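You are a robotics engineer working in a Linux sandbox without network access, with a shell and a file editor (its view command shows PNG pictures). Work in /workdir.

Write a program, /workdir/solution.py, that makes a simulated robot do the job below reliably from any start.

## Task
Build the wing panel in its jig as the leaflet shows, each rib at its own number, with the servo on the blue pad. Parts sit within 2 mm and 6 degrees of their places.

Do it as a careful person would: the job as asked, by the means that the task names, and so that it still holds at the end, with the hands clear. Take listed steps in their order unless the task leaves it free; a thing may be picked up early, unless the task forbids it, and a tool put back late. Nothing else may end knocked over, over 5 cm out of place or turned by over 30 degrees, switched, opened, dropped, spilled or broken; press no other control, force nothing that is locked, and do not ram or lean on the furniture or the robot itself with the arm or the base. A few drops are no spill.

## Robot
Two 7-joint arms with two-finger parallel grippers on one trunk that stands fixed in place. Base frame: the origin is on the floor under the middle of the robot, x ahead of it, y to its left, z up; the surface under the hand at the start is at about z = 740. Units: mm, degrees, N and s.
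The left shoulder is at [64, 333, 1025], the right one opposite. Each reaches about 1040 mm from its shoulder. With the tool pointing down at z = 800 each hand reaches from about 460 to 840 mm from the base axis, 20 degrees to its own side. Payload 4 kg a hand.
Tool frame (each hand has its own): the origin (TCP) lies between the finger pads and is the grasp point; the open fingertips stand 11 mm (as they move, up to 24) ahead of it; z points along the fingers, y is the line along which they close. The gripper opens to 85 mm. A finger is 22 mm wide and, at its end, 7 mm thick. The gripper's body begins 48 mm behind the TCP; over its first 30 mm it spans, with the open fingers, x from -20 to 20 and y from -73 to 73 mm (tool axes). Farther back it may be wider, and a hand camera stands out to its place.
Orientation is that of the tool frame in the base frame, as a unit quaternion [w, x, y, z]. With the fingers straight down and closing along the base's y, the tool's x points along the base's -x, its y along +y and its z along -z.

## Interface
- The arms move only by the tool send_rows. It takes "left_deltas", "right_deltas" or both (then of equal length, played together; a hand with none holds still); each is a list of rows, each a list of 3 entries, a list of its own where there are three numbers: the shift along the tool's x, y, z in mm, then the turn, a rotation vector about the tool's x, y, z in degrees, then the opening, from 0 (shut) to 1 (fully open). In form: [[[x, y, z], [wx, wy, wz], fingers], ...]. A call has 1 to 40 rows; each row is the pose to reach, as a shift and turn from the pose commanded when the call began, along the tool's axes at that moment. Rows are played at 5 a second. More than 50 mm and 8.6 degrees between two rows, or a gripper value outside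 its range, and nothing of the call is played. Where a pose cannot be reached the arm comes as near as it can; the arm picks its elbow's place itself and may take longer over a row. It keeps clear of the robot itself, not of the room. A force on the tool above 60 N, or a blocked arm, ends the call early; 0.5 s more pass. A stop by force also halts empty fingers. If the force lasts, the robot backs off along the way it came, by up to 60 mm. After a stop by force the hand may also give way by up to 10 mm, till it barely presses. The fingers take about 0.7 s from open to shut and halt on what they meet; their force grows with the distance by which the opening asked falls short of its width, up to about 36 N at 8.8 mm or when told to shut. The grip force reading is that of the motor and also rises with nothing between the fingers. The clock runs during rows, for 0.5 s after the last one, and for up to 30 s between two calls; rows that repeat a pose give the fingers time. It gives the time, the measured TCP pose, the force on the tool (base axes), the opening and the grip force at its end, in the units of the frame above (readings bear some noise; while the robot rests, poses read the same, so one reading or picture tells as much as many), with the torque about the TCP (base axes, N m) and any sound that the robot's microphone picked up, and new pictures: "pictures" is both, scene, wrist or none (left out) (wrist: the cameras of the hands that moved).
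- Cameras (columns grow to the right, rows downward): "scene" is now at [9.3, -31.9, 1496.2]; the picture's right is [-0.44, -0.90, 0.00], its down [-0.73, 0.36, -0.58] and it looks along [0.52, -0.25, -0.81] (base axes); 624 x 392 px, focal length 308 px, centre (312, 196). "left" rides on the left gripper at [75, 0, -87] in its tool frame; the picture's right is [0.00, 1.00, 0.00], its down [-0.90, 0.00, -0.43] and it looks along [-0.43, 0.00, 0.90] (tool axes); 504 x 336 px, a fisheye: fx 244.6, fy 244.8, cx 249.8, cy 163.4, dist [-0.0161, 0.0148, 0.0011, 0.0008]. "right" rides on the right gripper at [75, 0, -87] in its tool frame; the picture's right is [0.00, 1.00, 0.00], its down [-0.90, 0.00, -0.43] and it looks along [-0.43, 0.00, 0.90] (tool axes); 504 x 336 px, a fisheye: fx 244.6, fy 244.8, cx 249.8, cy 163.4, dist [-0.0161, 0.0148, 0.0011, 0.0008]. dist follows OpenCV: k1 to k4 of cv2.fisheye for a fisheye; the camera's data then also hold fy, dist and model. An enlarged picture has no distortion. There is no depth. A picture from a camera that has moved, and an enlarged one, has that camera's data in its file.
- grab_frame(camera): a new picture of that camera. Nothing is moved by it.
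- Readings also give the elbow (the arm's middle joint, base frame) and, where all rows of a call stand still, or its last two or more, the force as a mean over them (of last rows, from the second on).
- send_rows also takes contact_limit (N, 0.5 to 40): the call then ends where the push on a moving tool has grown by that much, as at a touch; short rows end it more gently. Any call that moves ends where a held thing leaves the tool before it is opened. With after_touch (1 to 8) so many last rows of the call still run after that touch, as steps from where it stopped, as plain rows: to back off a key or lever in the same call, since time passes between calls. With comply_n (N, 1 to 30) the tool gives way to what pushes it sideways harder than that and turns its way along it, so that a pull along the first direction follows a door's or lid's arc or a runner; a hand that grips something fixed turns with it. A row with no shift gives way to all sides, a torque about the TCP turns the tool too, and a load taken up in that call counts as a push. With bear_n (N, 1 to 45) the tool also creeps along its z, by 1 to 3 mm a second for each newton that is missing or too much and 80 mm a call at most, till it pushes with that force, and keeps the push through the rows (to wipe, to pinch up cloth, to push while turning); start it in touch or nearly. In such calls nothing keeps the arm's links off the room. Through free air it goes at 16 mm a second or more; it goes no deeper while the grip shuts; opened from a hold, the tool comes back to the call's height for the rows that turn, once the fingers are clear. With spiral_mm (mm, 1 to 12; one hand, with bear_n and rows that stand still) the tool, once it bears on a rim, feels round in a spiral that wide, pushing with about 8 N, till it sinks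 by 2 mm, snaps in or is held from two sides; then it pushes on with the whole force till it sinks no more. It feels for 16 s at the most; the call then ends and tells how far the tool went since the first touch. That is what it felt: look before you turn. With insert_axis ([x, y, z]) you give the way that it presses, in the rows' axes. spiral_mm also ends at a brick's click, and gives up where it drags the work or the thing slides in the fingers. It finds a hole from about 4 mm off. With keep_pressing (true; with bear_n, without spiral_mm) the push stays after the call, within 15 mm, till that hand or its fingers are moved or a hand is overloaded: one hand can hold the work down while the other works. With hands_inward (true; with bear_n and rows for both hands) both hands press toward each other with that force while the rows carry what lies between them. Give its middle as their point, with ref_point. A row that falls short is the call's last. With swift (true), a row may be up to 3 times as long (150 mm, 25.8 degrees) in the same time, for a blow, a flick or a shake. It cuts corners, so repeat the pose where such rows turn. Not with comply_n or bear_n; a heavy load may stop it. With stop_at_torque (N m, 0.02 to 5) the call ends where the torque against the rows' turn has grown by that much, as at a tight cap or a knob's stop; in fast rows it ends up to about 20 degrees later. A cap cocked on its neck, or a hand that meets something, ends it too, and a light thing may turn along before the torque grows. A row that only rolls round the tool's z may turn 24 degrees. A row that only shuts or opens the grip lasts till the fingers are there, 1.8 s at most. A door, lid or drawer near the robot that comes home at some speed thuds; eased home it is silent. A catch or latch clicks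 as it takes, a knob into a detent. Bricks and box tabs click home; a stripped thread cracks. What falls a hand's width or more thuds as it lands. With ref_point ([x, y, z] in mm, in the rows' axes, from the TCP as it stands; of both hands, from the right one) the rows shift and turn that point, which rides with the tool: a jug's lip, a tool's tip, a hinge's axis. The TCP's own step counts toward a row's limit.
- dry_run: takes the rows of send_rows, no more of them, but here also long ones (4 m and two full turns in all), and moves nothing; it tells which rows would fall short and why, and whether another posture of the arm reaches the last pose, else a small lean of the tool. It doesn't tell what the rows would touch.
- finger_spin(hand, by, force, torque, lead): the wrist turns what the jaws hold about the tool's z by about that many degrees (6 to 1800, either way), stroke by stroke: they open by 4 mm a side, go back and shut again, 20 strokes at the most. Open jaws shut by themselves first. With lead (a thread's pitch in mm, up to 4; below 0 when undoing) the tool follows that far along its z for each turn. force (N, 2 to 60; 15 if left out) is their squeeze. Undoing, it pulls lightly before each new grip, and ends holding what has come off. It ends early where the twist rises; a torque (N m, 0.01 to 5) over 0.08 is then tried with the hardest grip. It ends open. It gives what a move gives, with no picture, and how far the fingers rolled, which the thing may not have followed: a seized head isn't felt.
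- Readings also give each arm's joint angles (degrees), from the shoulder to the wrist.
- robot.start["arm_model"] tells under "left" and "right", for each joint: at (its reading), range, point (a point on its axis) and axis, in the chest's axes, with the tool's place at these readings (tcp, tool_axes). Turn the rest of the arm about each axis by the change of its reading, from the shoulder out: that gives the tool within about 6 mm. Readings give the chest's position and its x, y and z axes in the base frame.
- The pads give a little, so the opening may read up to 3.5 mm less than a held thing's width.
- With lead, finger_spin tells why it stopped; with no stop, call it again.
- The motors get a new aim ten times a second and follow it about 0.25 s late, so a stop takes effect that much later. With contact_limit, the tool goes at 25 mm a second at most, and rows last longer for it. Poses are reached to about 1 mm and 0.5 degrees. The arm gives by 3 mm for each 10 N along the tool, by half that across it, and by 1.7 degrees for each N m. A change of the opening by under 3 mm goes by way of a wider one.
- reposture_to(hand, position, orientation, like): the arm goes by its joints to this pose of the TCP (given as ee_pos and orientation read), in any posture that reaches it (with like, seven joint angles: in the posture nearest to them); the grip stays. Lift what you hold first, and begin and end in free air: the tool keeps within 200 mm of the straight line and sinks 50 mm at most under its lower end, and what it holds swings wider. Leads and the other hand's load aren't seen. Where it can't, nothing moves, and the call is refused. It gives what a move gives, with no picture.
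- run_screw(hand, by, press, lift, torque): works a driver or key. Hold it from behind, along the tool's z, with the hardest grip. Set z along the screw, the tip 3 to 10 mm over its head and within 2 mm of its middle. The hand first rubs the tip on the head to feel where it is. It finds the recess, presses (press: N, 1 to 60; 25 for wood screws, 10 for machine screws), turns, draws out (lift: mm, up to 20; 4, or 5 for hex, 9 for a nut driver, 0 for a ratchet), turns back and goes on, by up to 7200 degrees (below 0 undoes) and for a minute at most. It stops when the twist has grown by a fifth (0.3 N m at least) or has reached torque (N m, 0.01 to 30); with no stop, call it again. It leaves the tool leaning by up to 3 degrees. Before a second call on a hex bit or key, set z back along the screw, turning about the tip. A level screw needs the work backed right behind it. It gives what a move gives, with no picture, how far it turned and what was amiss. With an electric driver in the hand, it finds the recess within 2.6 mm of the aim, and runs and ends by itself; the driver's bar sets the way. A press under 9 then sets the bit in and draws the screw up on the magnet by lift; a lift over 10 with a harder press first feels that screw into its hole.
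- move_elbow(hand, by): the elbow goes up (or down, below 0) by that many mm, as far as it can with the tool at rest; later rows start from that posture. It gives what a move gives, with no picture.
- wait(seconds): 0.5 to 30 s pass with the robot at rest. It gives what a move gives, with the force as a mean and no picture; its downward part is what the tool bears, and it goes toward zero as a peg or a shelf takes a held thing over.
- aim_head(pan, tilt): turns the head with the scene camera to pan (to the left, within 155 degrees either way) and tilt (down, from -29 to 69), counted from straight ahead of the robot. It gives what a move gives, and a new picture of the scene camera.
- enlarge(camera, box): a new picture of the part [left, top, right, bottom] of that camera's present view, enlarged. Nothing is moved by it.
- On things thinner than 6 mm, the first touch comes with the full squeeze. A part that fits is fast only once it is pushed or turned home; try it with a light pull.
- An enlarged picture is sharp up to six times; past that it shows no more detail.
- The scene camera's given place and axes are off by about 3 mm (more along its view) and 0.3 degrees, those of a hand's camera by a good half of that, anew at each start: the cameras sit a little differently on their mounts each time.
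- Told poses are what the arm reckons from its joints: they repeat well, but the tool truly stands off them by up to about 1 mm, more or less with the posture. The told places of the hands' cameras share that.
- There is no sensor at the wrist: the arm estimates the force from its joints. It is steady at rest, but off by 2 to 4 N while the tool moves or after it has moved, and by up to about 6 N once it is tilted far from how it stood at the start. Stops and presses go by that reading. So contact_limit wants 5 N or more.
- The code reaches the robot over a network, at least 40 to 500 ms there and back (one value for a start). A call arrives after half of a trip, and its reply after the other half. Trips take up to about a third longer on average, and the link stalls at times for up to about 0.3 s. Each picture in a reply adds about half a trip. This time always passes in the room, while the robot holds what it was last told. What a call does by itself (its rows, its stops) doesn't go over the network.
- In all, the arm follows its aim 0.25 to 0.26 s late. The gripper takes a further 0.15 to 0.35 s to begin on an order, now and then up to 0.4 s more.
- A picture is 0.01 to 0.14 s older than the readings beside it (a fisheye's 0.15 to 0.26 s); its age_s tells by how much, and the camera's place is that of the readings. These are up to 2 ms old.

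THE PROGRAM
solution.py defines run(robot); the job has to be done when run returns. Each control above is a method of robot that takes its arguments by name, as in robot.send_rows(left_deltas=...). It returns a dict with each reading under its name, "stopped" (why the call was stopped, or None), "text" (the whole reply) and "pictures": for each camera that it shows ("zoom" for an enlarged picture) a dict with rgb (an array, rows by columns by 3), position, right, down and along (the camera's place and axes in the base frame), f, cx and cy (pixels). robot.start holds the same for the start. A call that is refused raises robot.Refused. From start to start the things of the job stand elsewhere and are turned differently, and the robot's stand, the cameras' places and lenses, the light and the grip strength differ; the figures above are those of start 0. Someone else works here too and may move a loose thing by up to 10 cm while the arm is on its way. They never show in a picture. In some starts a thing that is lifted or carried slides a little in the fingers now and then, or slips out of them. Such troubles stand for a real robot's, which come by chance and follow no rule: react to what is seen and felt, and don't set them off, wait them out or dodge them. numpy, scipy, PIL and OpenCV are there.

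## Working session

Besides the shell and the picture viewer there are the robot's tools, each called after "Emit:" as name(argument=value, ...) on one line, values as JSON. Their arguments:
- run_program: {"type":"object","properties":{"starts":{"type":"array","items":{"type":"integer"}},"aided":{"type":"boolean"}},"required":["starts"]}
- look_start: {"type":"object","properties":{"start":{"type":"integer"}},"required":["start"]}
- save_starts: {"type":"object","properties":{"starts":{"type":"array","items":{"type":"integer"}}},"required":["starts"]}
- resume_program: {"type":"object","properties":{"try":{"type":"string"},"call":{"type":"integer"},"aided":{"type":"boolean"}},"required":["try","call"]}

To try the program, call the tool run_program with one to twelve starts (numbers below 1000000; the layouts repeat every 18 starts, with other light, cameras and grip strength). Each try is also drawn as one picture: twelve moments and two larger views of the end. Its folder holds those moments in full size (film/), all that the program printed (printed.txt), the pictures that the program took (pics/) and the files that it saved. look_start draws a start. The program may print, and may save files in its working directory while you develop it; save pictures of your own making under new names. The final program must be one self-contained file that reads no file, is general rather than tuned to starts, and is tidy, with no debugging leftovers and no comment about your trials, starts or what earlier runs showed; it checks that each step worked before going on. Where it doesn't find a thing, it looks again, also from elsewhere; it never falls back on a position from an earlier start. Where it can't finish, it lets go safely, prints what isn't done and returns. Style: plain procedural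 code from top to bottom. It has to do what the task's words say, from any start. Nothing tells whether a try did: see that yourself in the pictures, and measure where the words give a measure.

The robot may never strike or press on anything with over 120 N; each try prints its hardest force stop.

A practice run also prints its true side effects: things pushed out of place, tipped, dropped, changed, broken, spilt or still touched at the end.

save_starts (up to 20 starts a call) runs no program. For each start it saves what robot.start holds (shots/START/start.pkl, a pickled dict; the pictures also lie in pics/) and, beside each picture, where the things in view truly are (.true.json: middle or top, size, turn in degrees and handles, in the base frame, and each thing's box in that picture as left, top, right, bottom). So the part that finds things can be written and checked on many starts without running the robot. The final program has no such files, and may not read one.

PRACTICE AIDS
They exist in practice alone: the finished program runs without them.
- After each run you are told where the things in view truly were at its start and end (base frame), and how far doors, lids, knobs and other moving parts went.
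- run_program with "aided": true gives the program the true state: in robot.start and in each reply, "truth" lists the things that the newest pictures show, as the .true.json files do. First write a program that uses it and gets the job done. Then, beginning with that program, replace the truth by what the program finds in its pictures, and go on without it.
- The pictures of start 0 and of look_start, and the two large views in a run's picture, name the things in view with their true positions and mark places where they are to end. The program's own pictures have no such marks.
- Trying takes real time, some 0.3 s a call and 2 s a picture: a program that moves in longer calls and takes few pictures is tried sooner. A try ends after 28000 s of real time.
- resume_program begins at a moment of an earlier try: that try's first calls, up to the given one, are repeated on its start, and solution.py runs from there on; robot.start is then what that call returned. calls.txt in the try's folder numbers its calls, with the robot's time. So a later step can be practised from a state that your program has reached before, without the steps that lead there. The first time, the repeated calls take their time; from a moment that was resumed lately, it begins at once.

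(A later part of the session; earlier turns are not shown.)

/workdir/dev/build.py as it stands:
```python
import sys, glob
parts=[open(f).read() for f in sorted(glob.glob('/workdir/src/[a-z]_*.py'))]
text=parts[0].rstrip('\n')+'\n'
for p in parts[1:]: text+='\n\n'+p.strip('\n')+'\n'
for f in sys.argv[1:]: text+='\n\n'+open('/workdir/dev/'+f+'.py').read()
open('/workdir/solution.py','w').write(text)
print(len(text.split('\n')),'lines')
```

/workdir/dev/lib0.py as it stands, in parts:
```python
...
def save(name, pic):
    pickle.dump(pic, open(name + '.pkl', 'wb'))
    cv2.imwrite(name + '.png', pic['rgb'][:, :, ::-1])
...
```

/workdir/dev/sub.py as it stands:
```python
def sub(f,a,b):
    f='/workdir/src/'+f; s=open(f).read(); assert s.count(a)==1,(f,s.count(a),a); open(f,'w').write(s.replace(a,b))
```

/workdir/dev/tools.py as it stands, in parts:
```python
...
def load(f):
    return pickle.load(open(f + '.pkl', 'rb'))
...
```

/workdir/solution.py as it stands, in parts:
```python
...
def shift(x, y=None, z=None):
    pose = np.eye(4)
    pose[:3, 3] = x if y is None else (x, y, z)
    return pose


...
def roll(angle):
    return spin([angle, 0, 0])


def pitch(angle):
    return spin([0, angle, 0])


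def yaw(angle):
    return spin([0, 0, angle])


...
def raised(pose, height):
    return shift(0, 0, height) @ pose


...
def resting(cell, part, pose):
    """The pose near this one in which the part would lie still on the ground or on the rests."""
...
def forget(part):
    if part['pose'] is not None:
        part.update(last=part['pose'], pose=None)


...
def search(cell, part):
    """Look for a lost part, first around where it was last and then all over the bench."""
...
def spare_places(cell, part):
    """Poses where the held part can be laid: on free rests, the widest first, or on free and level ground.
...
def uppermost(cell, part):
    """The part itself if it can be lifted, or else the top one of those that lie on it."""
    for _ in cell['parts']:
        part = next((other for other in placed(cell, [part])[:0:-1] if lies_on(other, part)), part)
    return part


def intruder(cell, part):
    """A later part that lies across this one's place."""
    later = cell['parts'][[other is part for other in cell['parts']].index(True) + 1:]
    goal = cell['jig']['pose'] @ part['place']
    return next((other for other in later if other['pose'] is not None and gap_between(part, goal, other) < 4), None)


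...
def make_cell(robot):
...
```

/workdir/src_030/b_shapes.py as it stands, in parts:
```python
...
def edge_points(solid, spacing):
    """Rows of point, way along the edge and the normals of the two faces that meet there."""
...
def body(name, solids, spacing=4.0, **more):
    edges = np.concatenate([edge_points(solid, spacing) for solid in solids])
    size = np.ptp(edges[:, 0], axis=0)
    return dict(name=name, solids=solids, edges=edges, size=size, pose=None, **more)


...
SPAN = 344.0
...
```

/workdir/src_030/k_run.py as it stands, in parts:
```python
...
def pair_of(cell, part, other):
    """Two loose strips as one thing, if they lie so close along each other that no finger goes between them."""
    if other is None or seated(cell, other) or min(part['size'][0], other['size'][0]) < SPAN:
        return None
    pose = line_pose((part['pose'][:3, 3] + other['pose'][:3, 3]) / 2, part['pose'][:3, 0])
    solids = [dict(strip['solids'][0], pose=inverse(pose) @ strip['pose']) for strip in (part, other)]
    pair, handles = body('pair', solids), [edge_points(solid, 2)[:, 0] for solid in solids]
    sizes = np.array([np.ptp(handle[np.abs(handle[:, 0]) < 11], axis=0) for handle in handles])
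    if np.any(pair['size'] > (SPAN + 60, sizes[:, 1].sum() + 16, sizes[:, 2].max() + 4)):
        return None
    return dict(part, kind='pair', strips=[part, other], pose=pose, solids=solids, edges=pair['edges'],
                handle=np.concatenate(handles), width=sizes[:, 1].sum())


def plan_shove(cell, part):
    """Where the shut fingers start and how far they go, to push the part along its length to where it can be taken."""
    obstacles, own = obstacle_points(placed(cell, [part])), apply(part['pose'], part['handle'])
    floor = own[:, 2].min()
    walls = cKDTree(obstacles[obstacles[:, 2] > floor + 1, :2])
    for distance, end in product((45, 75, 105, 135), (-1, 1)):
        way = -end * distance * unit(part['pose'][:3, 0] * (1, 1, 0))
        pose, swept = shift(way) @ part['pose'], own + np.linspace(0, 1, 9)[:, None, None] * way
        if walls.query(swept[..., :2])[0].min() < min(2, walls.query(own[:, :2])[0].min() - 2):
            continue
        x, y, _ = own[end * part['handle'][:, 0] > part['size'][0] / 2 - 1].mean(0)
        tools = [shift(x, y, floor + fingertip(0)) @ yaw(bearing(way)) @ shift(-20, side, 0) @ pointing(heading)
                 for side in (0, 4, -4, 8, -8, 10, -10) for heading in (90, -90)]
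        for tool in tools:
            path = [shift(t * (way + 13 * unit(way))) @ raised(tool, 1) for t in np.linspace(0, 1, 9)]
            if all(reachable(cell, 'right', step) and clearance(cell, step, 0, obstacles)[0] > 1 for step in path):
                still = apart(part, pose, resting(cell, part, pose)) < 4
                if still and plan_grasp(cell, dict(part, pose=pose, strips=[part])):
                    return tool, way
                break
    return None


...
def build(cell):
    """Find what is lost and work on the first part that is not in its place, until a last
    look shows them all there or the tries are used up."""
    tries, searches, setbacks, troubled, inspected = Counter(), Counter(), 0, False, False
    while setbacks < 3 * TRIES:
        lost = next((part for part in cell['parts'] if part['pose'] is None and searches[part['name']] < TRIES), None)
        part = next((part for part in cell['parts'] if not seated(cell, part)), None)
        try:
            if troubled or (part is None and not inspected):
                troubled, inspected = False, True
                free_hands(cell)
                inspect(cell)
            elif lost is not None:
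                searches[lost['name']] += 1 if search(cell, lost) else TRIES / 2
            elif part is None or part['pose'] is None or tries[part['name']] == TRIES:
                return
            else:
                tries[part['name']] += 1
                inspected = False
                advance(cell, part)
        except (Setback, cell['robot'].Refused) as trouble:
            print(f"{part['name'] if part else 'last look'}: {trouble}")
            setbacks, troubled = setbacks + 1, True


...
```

```bash
cd /workdir; for d in runs/00[2-6]_start0; do echo $d: $(ls $d | tr '\n' ' ' | cut -c1-300); ls $d/pics 2>/dev/null | grep png | tr '\n' ' ' | cut -c1-900; echo; done; ls runs/031_start112/pics | grep zoom | grep png | tr '\n' ' '
```

```text
runs/002_start0: calls.txt film.png pics printed.txt solution.py
005_zoom.png 006_zoom.png 015_zoom.png 

runs/003_start0: calls.txt film.png jig.pkl jig.png jig0.pkl jig0.png jig1.pkl jig1.png jig2.pkl jig2.png jig3.pkl jig3.png jig4.pkl jig4.png jig5.pkl jig5.png jig6.pkl jig6.png leaf.pkl leaf.png leaf00.pkl leaf00.png leaf01.pkl leaf01.png leaf02.pkl leaf02.png leaf10.pkl leaf10.png leaf11.pkl leaf11.png leaf12.pkl

runs/004_start0: a.pkl a.png a0.pkl a0.png a1.pkl a1.png a2.pkl a2.png a3.pkl a3.png b.pkl b.png b0.pkl b0.png b1.pkl b1.png b2.pkl b2.png b3.pkl b3.png c.pkl c.png c0.pkl c0.png calls.txt d.pkl d.png d0.pkl d0.png d1.pkl d1.png d2.pkl d2.png d3.pkl d3.png d4.pkl d4.png film.png printed.txt solution.py

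runs/005_start0: all0.pkl all0.png all0z0.pkl all0z0.png all0z1.pkl all0z1.png all0z2.pkl all0z2.png all0z3.pkl all0z3.png all1.pkl all1.png all1z0.pkl all1z0.png all1z1.pkl all1z1.png all1z2.pkl all1z2.png all1z3.pkl all1z3.png all2.pkl all2.png all2z0.pkl all2z0.png all2z1.pkl all2z1.png all2z2.pkl all2z2.png all2

runs/006_start0: calls.txt f.pkl f.png f0.pkl f0.png f100.pkl f100.png f12.pkl f12.png f25.pkl f25.png f40.pkl f40.png f70.pkl f70.png fbig.pkl fbig.png film.png fside.pkl fside.png fsidebig.pkl fsidebig.png own0.pkl own0.png own0z0.pkl own0z0.png own0z1.pkl own0z1.png own100.pkl own100.png own100z0.pkl own100z0.png

052_zoom.png 057_zoom.png 073_zoom.png 077_zoom.png 094_zoom.png 099_zoom.png 121_zoom.png 122_zoom.png 125_zoom.png 126_zoom.png 129_zoom.png 130_zoom.png 134_zoom.png 135_zoom.png 156_zoom.png 157_zoom.png 160_zoom.png 161_zoom.png 165_zoom.png 166_zoom.png 169_zoom.png 170_zoom.png 174_zoom.png 175_zoom.png 197_zoom.png 198_zoom.png 201_zoom.png 202_zoom.png 205_zoom.png 206_zoom.png 209_zoom.png 210_zoom.png 215_zoom.png 216_zoom.png 237_zoom.png 238_zoom.png 241_zoom.png 242_zoom.png 246_zoom.png 247_zoom.png 251_zoom.png 252_zoom.png 273_zoom.png 276_zoom.png 279_zoom.png 284_zoom.png 287_zoom.png 290_zoom.png 294_zoom.png 313_zoom.png 316_zoom.png 320_zoom.png 324_zoom.png 343_zoom.png 346_zoom.png 349_zoom.png 353_zoom.png 372_zoom.png 375_zoom.png 378_zoom.png 383_zoom.png 402_zoom.png 405_zoom.png 408_zoom.png 412_zoom.png 431_zoom.png 434_zoom.png 437_zoom.png 441_zoom.png 460_zoom.png 463_zoom.png 466_zoom.png 469_zoom.png 473_zoom.png 492_zoom.png 495_zoom.png 498_zoom.png 503_zoom.png 521_zoom.png 524_zoom.png 527_zoom.png 532_zoom.png 554_zoom.png 557_zoom.png 561_zoom.png 565_zoom.png 613_zoom.png 614_zoom.png 617_zoom.png 618_zoom.png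 621_zoom.png 622_zoom.png 626_zoom.png 627_zoom.png 631_zoom.png 632_zoom.png 652_zoom.png 653_zoom.png 656_zoom.png 657_zoom.png 660_zoom.png 661_zoom.png 665_zoom.png 667_zoom.png 690_zoom.png 691_zoom.png 694_zoom.png 695_zoom.png 698_zoom.png 699_zoom.png 703_zoom.png 704_zoom.png 
```

```bash
cd /workdir; ls runs/003_start0/*.png | xargs -n1 basename | tr '\n' ' '; python3 - <<'E'
from PIL import Image
import glob
fs=sorted(glob.glob('runs/003_start0/leaf[0-9]*.png')); ims=[Image.open(f).convert('RGB') for f in fs]; print([i.size for i in ims])
w,h=ims[0].size
W=Image.new('RGB',(3*w,((len(ims)+2)//3)*h))
for i,m in enumerate(ims): W.paste(m,(i%3*w,i//3*h))
W.thumbnail((1900,1900)); W.save('v/leaflet.png')
E
```

```text
film.png jig.png jig0.png jig1.png jig2.png jig3.png jig4.png jig5.png jig6.png leaf.png leaf00.png leaf01.png leaf02.png leaf10.png leaf11.png leaf12.png leaf20.png leaf21.png leaf22.png leaf30.png leaf31.png leaf32.png [(504, 504), (504, 504), (504, 504), (504, 504), (504, 504), (504, 504), (504, 504), (504, 504), (504, 504), (504, 504), (504, 504), (504, 504)]
```

View /workdir/v/leaflet.png

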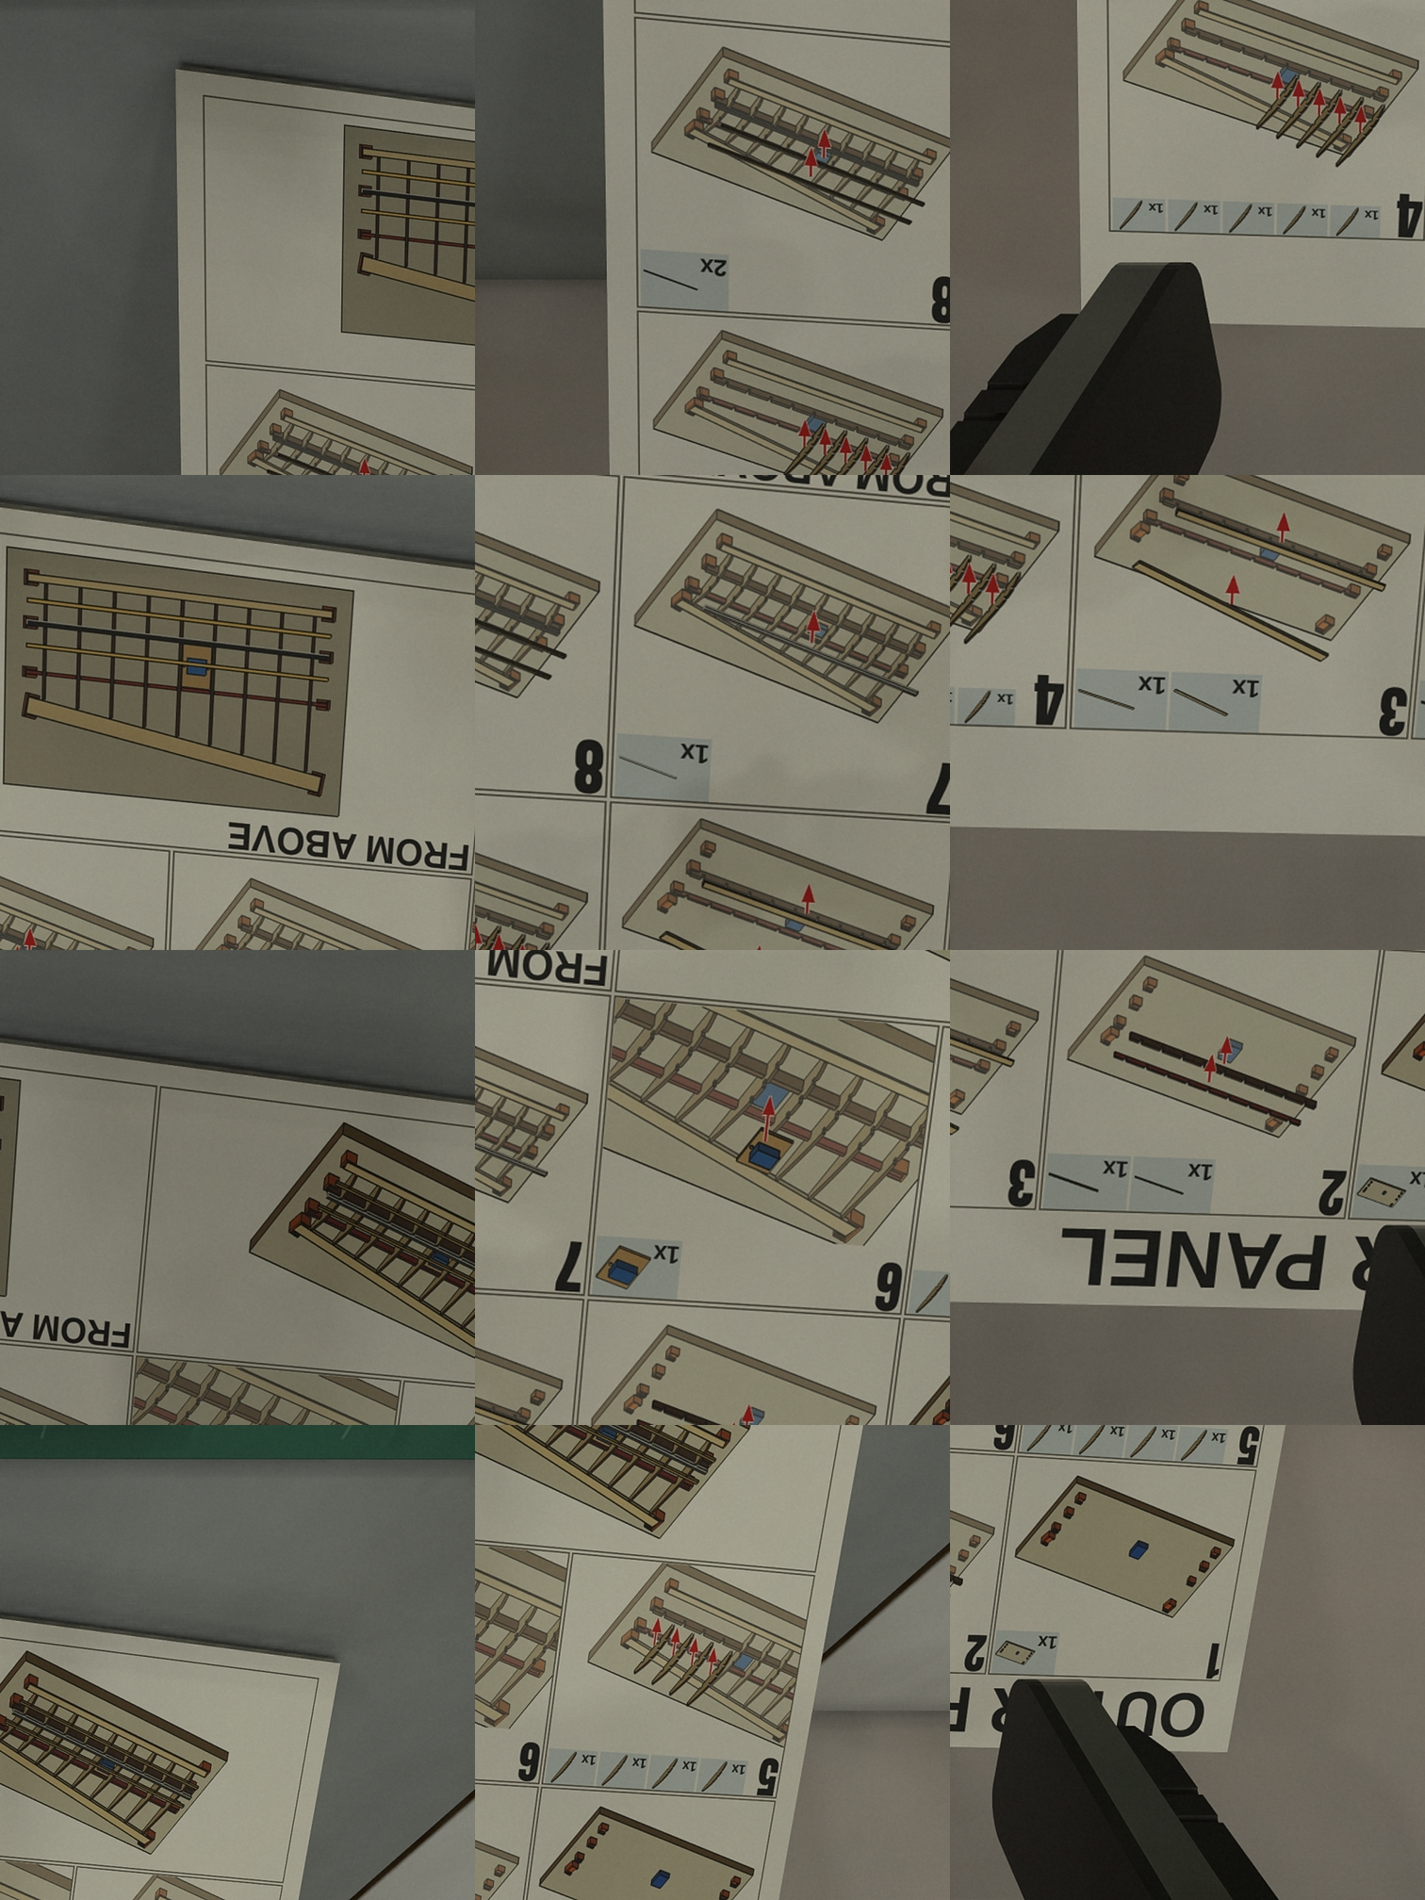

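```bash
cd /workdir; python3 - <<'E'
from PIL import Image
a=Image.open('runs/003_start0/leaf21.png').convert('RGB'); b=Image.open('runs/003_start0/leaf10.png').convert('RGB')
ts=[a.crop((260,165,360,265)).rotate(180),a.crop((110,290,210,390)).rotate(180),b.crop((160,150,260,250)).rotate(180)]
ts=[t.resize((500,500),Image.BICUBIC).point(lambda v:min(255,int(v*1.6))) for t in ts]
W=Image.new('RGB',(1500,1000))
for i,t in enumerate(ts): W.paste(t,(500*i,0))
for i,n in enumerate(('052','057','554')): W.paste(Image.open('runs/031_start112/pics/%s_zoom.png'%n).convert('RGB').resize((500,500)),(500*i,500))
W.save('v/a.png')
E
```

```text
(no output)
```

View /workdir/v/a.png

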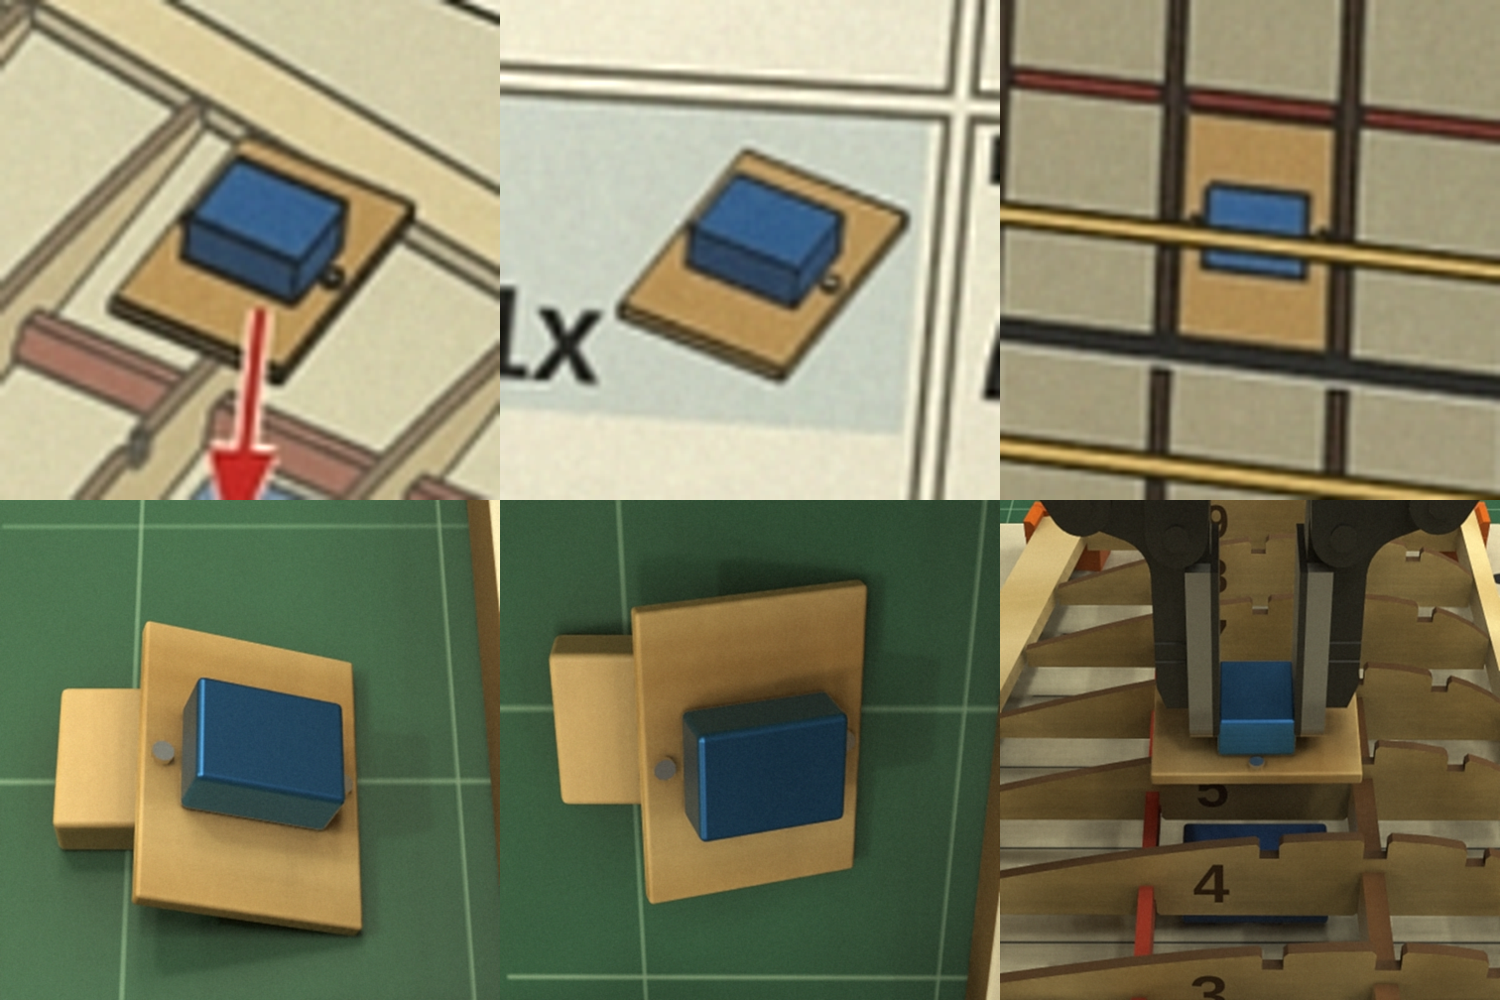

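```bash
cd /workdir; cat > dev/fuzz.py <<'E'
import sys, pickle, importlib.util, traceback, time, warnings, collections, numpy as np
warnings.simplefilter('error')
spec=importlib.util.spec_from_file_location('s','/workdir/solution.py'); S=importlib.util.module_from_spec(spec); spec.loader.exec_module(S)
start=pickle.load(open('shots/0/start.pkl','rb'))
class R: pass
R.start=start
rng=np.random.default_rng(int(sys.argv[1])); T=time.time(); errs=collections.Counter(); n=0; slow=collections.defaultdict(float)
base=S.make_cell(R)
while time.time()-T<float(sys.argv[2]):
    n+=1
    cell=dict(base,parts=[dict(p,tried=[],sought=[]) for p in base['parts']],jig=dict(base['jig']))
    J=S.shift(rng.choice([420,470,520,570,620]),rng.choice([-230,-280,-330,-380]),767); cell['jig']['pose']=J
    k=rng.integers(len(cell['parts']))
    for i,p in enumerate(cell['parts']): p['last']=p['pose']=J@(p['place'] if i<k else p['rack'])
    c=np.array([rng.uniform(-150,200),rng.uniform(-600,400)])
    loose=[cell['parts'][k]]+[cell['parts'][i] for i in rng.integers(k,len(cell['parts']),size=rng.integers(3))]
    for p in loose:
        xy=c+rng.normal(0,rng.choice([5,40,120]),2)
        pose=S.resting(cell,p,J@S.shift(*xy,10)@S.yaw(rng.choice([0,rng.uniform(0,360)]))@S.roll(rng.choice([0,90,180,270])))
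        if rng.random()<.4: pose=S.raised(pose,rng.uniform(0,30))@S.roll(rng.uniform(-45,45))@S.pitch(rng.uniform(-8,8))
        p.update(pose=pose,last=pose,strayed=True)
    part=loose[0]
    def tr(name,f,*a):
        t=time.time()
        try: return f(*a)
        except S.Setback: return None
        except Exception as e:
            key=(name,part['kind'],repr(e)[:70],traceback.extract_tb(e.__traceback__)[1].lineno); errs[key]+=1
        finally: slow[name]=max(slow[name],time.time()-t)
    first=tr('upper',lambda: S.uppermost(cell,S.intruder(cell,part) or part))
    other=tr('neigh',S.neighbour,cell,part)
    pair=tr('pair',S.pair_of,cell,part,other)
    if pair is not None: tr('pairgrasp',S.plan_grasp,cell,pair)
    g=tr('grasp',S.plan_grasp,cell,part)
    if g is None: tr('shove',S.plan_shove,cell,part)
    else:
        part['grip']=g['grip']; S.forget(part)
        tr('spare',lambda: next(S.spare_places(cell,part),None))
        if tr('over',S.overturned,part) and part['kind']!='servo': tr('turn',S.plan_turnover,cell,part)
print(n,'cases'); [print(v,k) for k,v in errs.items()]; print({k:round(v,1) for k,v in slow.items()})
E
(OMP_NUM_THREADS=1 python3 dev/fuzz.py 1 200 > /tmp/f1 2>&1 &); OMP_NUM_THREADS=1 python3 dev/fuzz.py 2 200; sleep 25; cat /tmp/f1
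```

```text
35 cases
1 ('pair', 'top', "ValueError('zero-size array to reduction operation maximum which has n", 1707)
1 ('shove', 'servo', "RuntimeWarning('Mean of empty slice.')", 1724)
{'upper': 0.4, 'neigh': 0.0, 'pair': 0.1, 'grasp': 38.7, 'spare': 0.5, 'over': 0.0, 'turn': 0.0, 'shove': 0.2, 'pairgrasp': 10.4}
Exception ignored in: <_io.FileIO name='shots/0/start.pkl' mode='rb' closefd=True>
Traceback (most recent call last):
  File "/workdir/dev/fuzz.py", line 4, in <module>
    start=pickle.load(open('shots/0/start.pkl','rb'))
ResourceWarning: unclosed file <_io.BufferedReader name='shots/0/start.pkl'>
28 cases
{'upper': 0.3, 'neigh': 0.0, 'pair': 0.0, 'grasp': 18.2, 'spare': 0.8, 'over': 0.0, 'shove': 1.0, 'turn': 0.0}Exception ignored in: <_io.FileIO name='shots/0/start.pkl' mode='rb' closefd=True>
Traceback (most recent call last):
  File "/workdir/dev/fuzz.py", line 4, in <module>
    start=pickle.load(open('shots/0/start.pkl','rb'))
ResourceWarning: unclosed file <_io.BufferedReader name='shots/0/start.pkl'>
```

```bash
cd /workdir; python3 - <<'E'
import sys; sys.path.insert(0,'dev')
from sub import sub
sub('k_run.py','''    pair, handles = body('pair', solids), [edge_points(solid, 2)[:, 0] for solid in solids]
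    sizes = np.array([np.ptp(handle[np.abs(handle[:, 0]) < 11], axis=0) for handle in handles])
    if np.any(pair['size'] > (SPAN + 60, sizes[:, 1].sum() + 16, sizes[:, 2].max() + 4)):
        return None
''','''    pair, handles = body('pair', solids), [edge_points(solid, 2)[:, 0] for solid in solids]
    if np.any(pair['size'][:2] > (SPAN + 60, 60)):
        return None
    sizes = np.array([np.ptp(handle[np.abs(handle[:, 0]) < 11], axis=0) for handle in handles])
    if np.any(pair['size'][1:] > (sizes[:, 1].sum() + 16, sizes[:, 2].max() + 4)):
        return None
''')
sub('k_run.py',"own[end * part['handle'][:, 0] > part['size'][0] / 2 - 1].mean(0)","own[end * part['handle'][:, 0] > part['handle'][:, 0].max() - 1].mean(0)")
sub('k_run.py',"except (Setback, cell['robot'].Refused) as trouble:","except (Setback, ValueError, cell['robot'].Refused) as trouble:")
E
python3 dev/build.py; python3 - <<'E'
s=open('/workdir/dev/fuzz.py').read()
s=s.replace("start=pickle.load(open('shots/0/start.pkl','rb'))","with open('shots/0/start.pkl','rb') as fh: start=pickle.load(fh)\n_go=S.grasp_options\nS.grasp_options=lambda part: _go(part)[::60]")
open('/workdir/dev/fuzz.py','w').write(s)
E
(OMP_NUM_THREADS=1 python3 dev/fuzz.py 1 200 > /tmp/f1 2>&1 &); OMP_NUM_THREADS=1 python3 dev/fuzz.py 2 200; sleep 6; cat /tmp/f1
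```

```text
1903 lines
328 cases
{'upper': 0.8, 'neigh': 0.1, 'pair': 0.1, 'grasp': 1.6, 'spare': 1.0, 'over': 0.0, 'turn': 0.0, 'shove': 2.0, 'pairgrasp': 0.5}
303 cases
{'upper': 0.6, 'neigh': 0.1, 'pair': 0.1, 'grasp': 1.5, 'spare': 1.2, 'over': 0.0, 'shove': 2.0, 'turn': 0.0}
```

```bash
cd /workdir; python3 - <<'E'
import ast,re,collections
src=open('solution.py').read(); t=ast.parse(src)
uses=collections.Counter(n.id for n in ast.walk(t) if isinstance(n,ast.Name) and isinstance(n.ctx,ast.Load))
tops=[n.name for n in t.body if isinstance(n,(ast.FunctionDef,ast.ClassDef))]+[x.id for n in t.body if isinstance(n,ast.Assign) for tg in n.targets for x in ast.walk(tg) if isinstance(x,ast.Name)]+[(a.asname or a.name) for n in t.body if isinstance(n,(ast.Import,ast.ImportFrom)) for a in n.names]
print('unused top-level:',[n for n in tops if not uses[n]])
for f in [n for n in t.body if isinstance(n,ast.FunctionDef)]:
    st={x.id for x in ast.walk(f) if isinstance(x,ast.Name) and isinstance(x.ctx,ast.Store)}|{a.arg for a in f.args.args}
    ld={x.id for x in ast.walk(f) if isinstance(x,ast.Name) and isinstance(x.ctx,ast.Load)}
    u=st-ld-{'_'}
    if u: print(f.name,u)
print([l for l in src.split('\n') if len(l)>120 or re.search(r'open\(|pickle|truth|TODO|debug',l)])
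print([l.strip() for l in src.split('\n') if 'print(' in l])
E
```

```text
unused top-level: ['run']
[]
['print(f"{part[\'name\'] if part else \'last look\'}: {trouble}")', "print('The jig was not found.')", 'print(refusal)', "print('Not done, out of place: ' + ', '.join(missing) if missing else 'The wing panel is built.')"]
```

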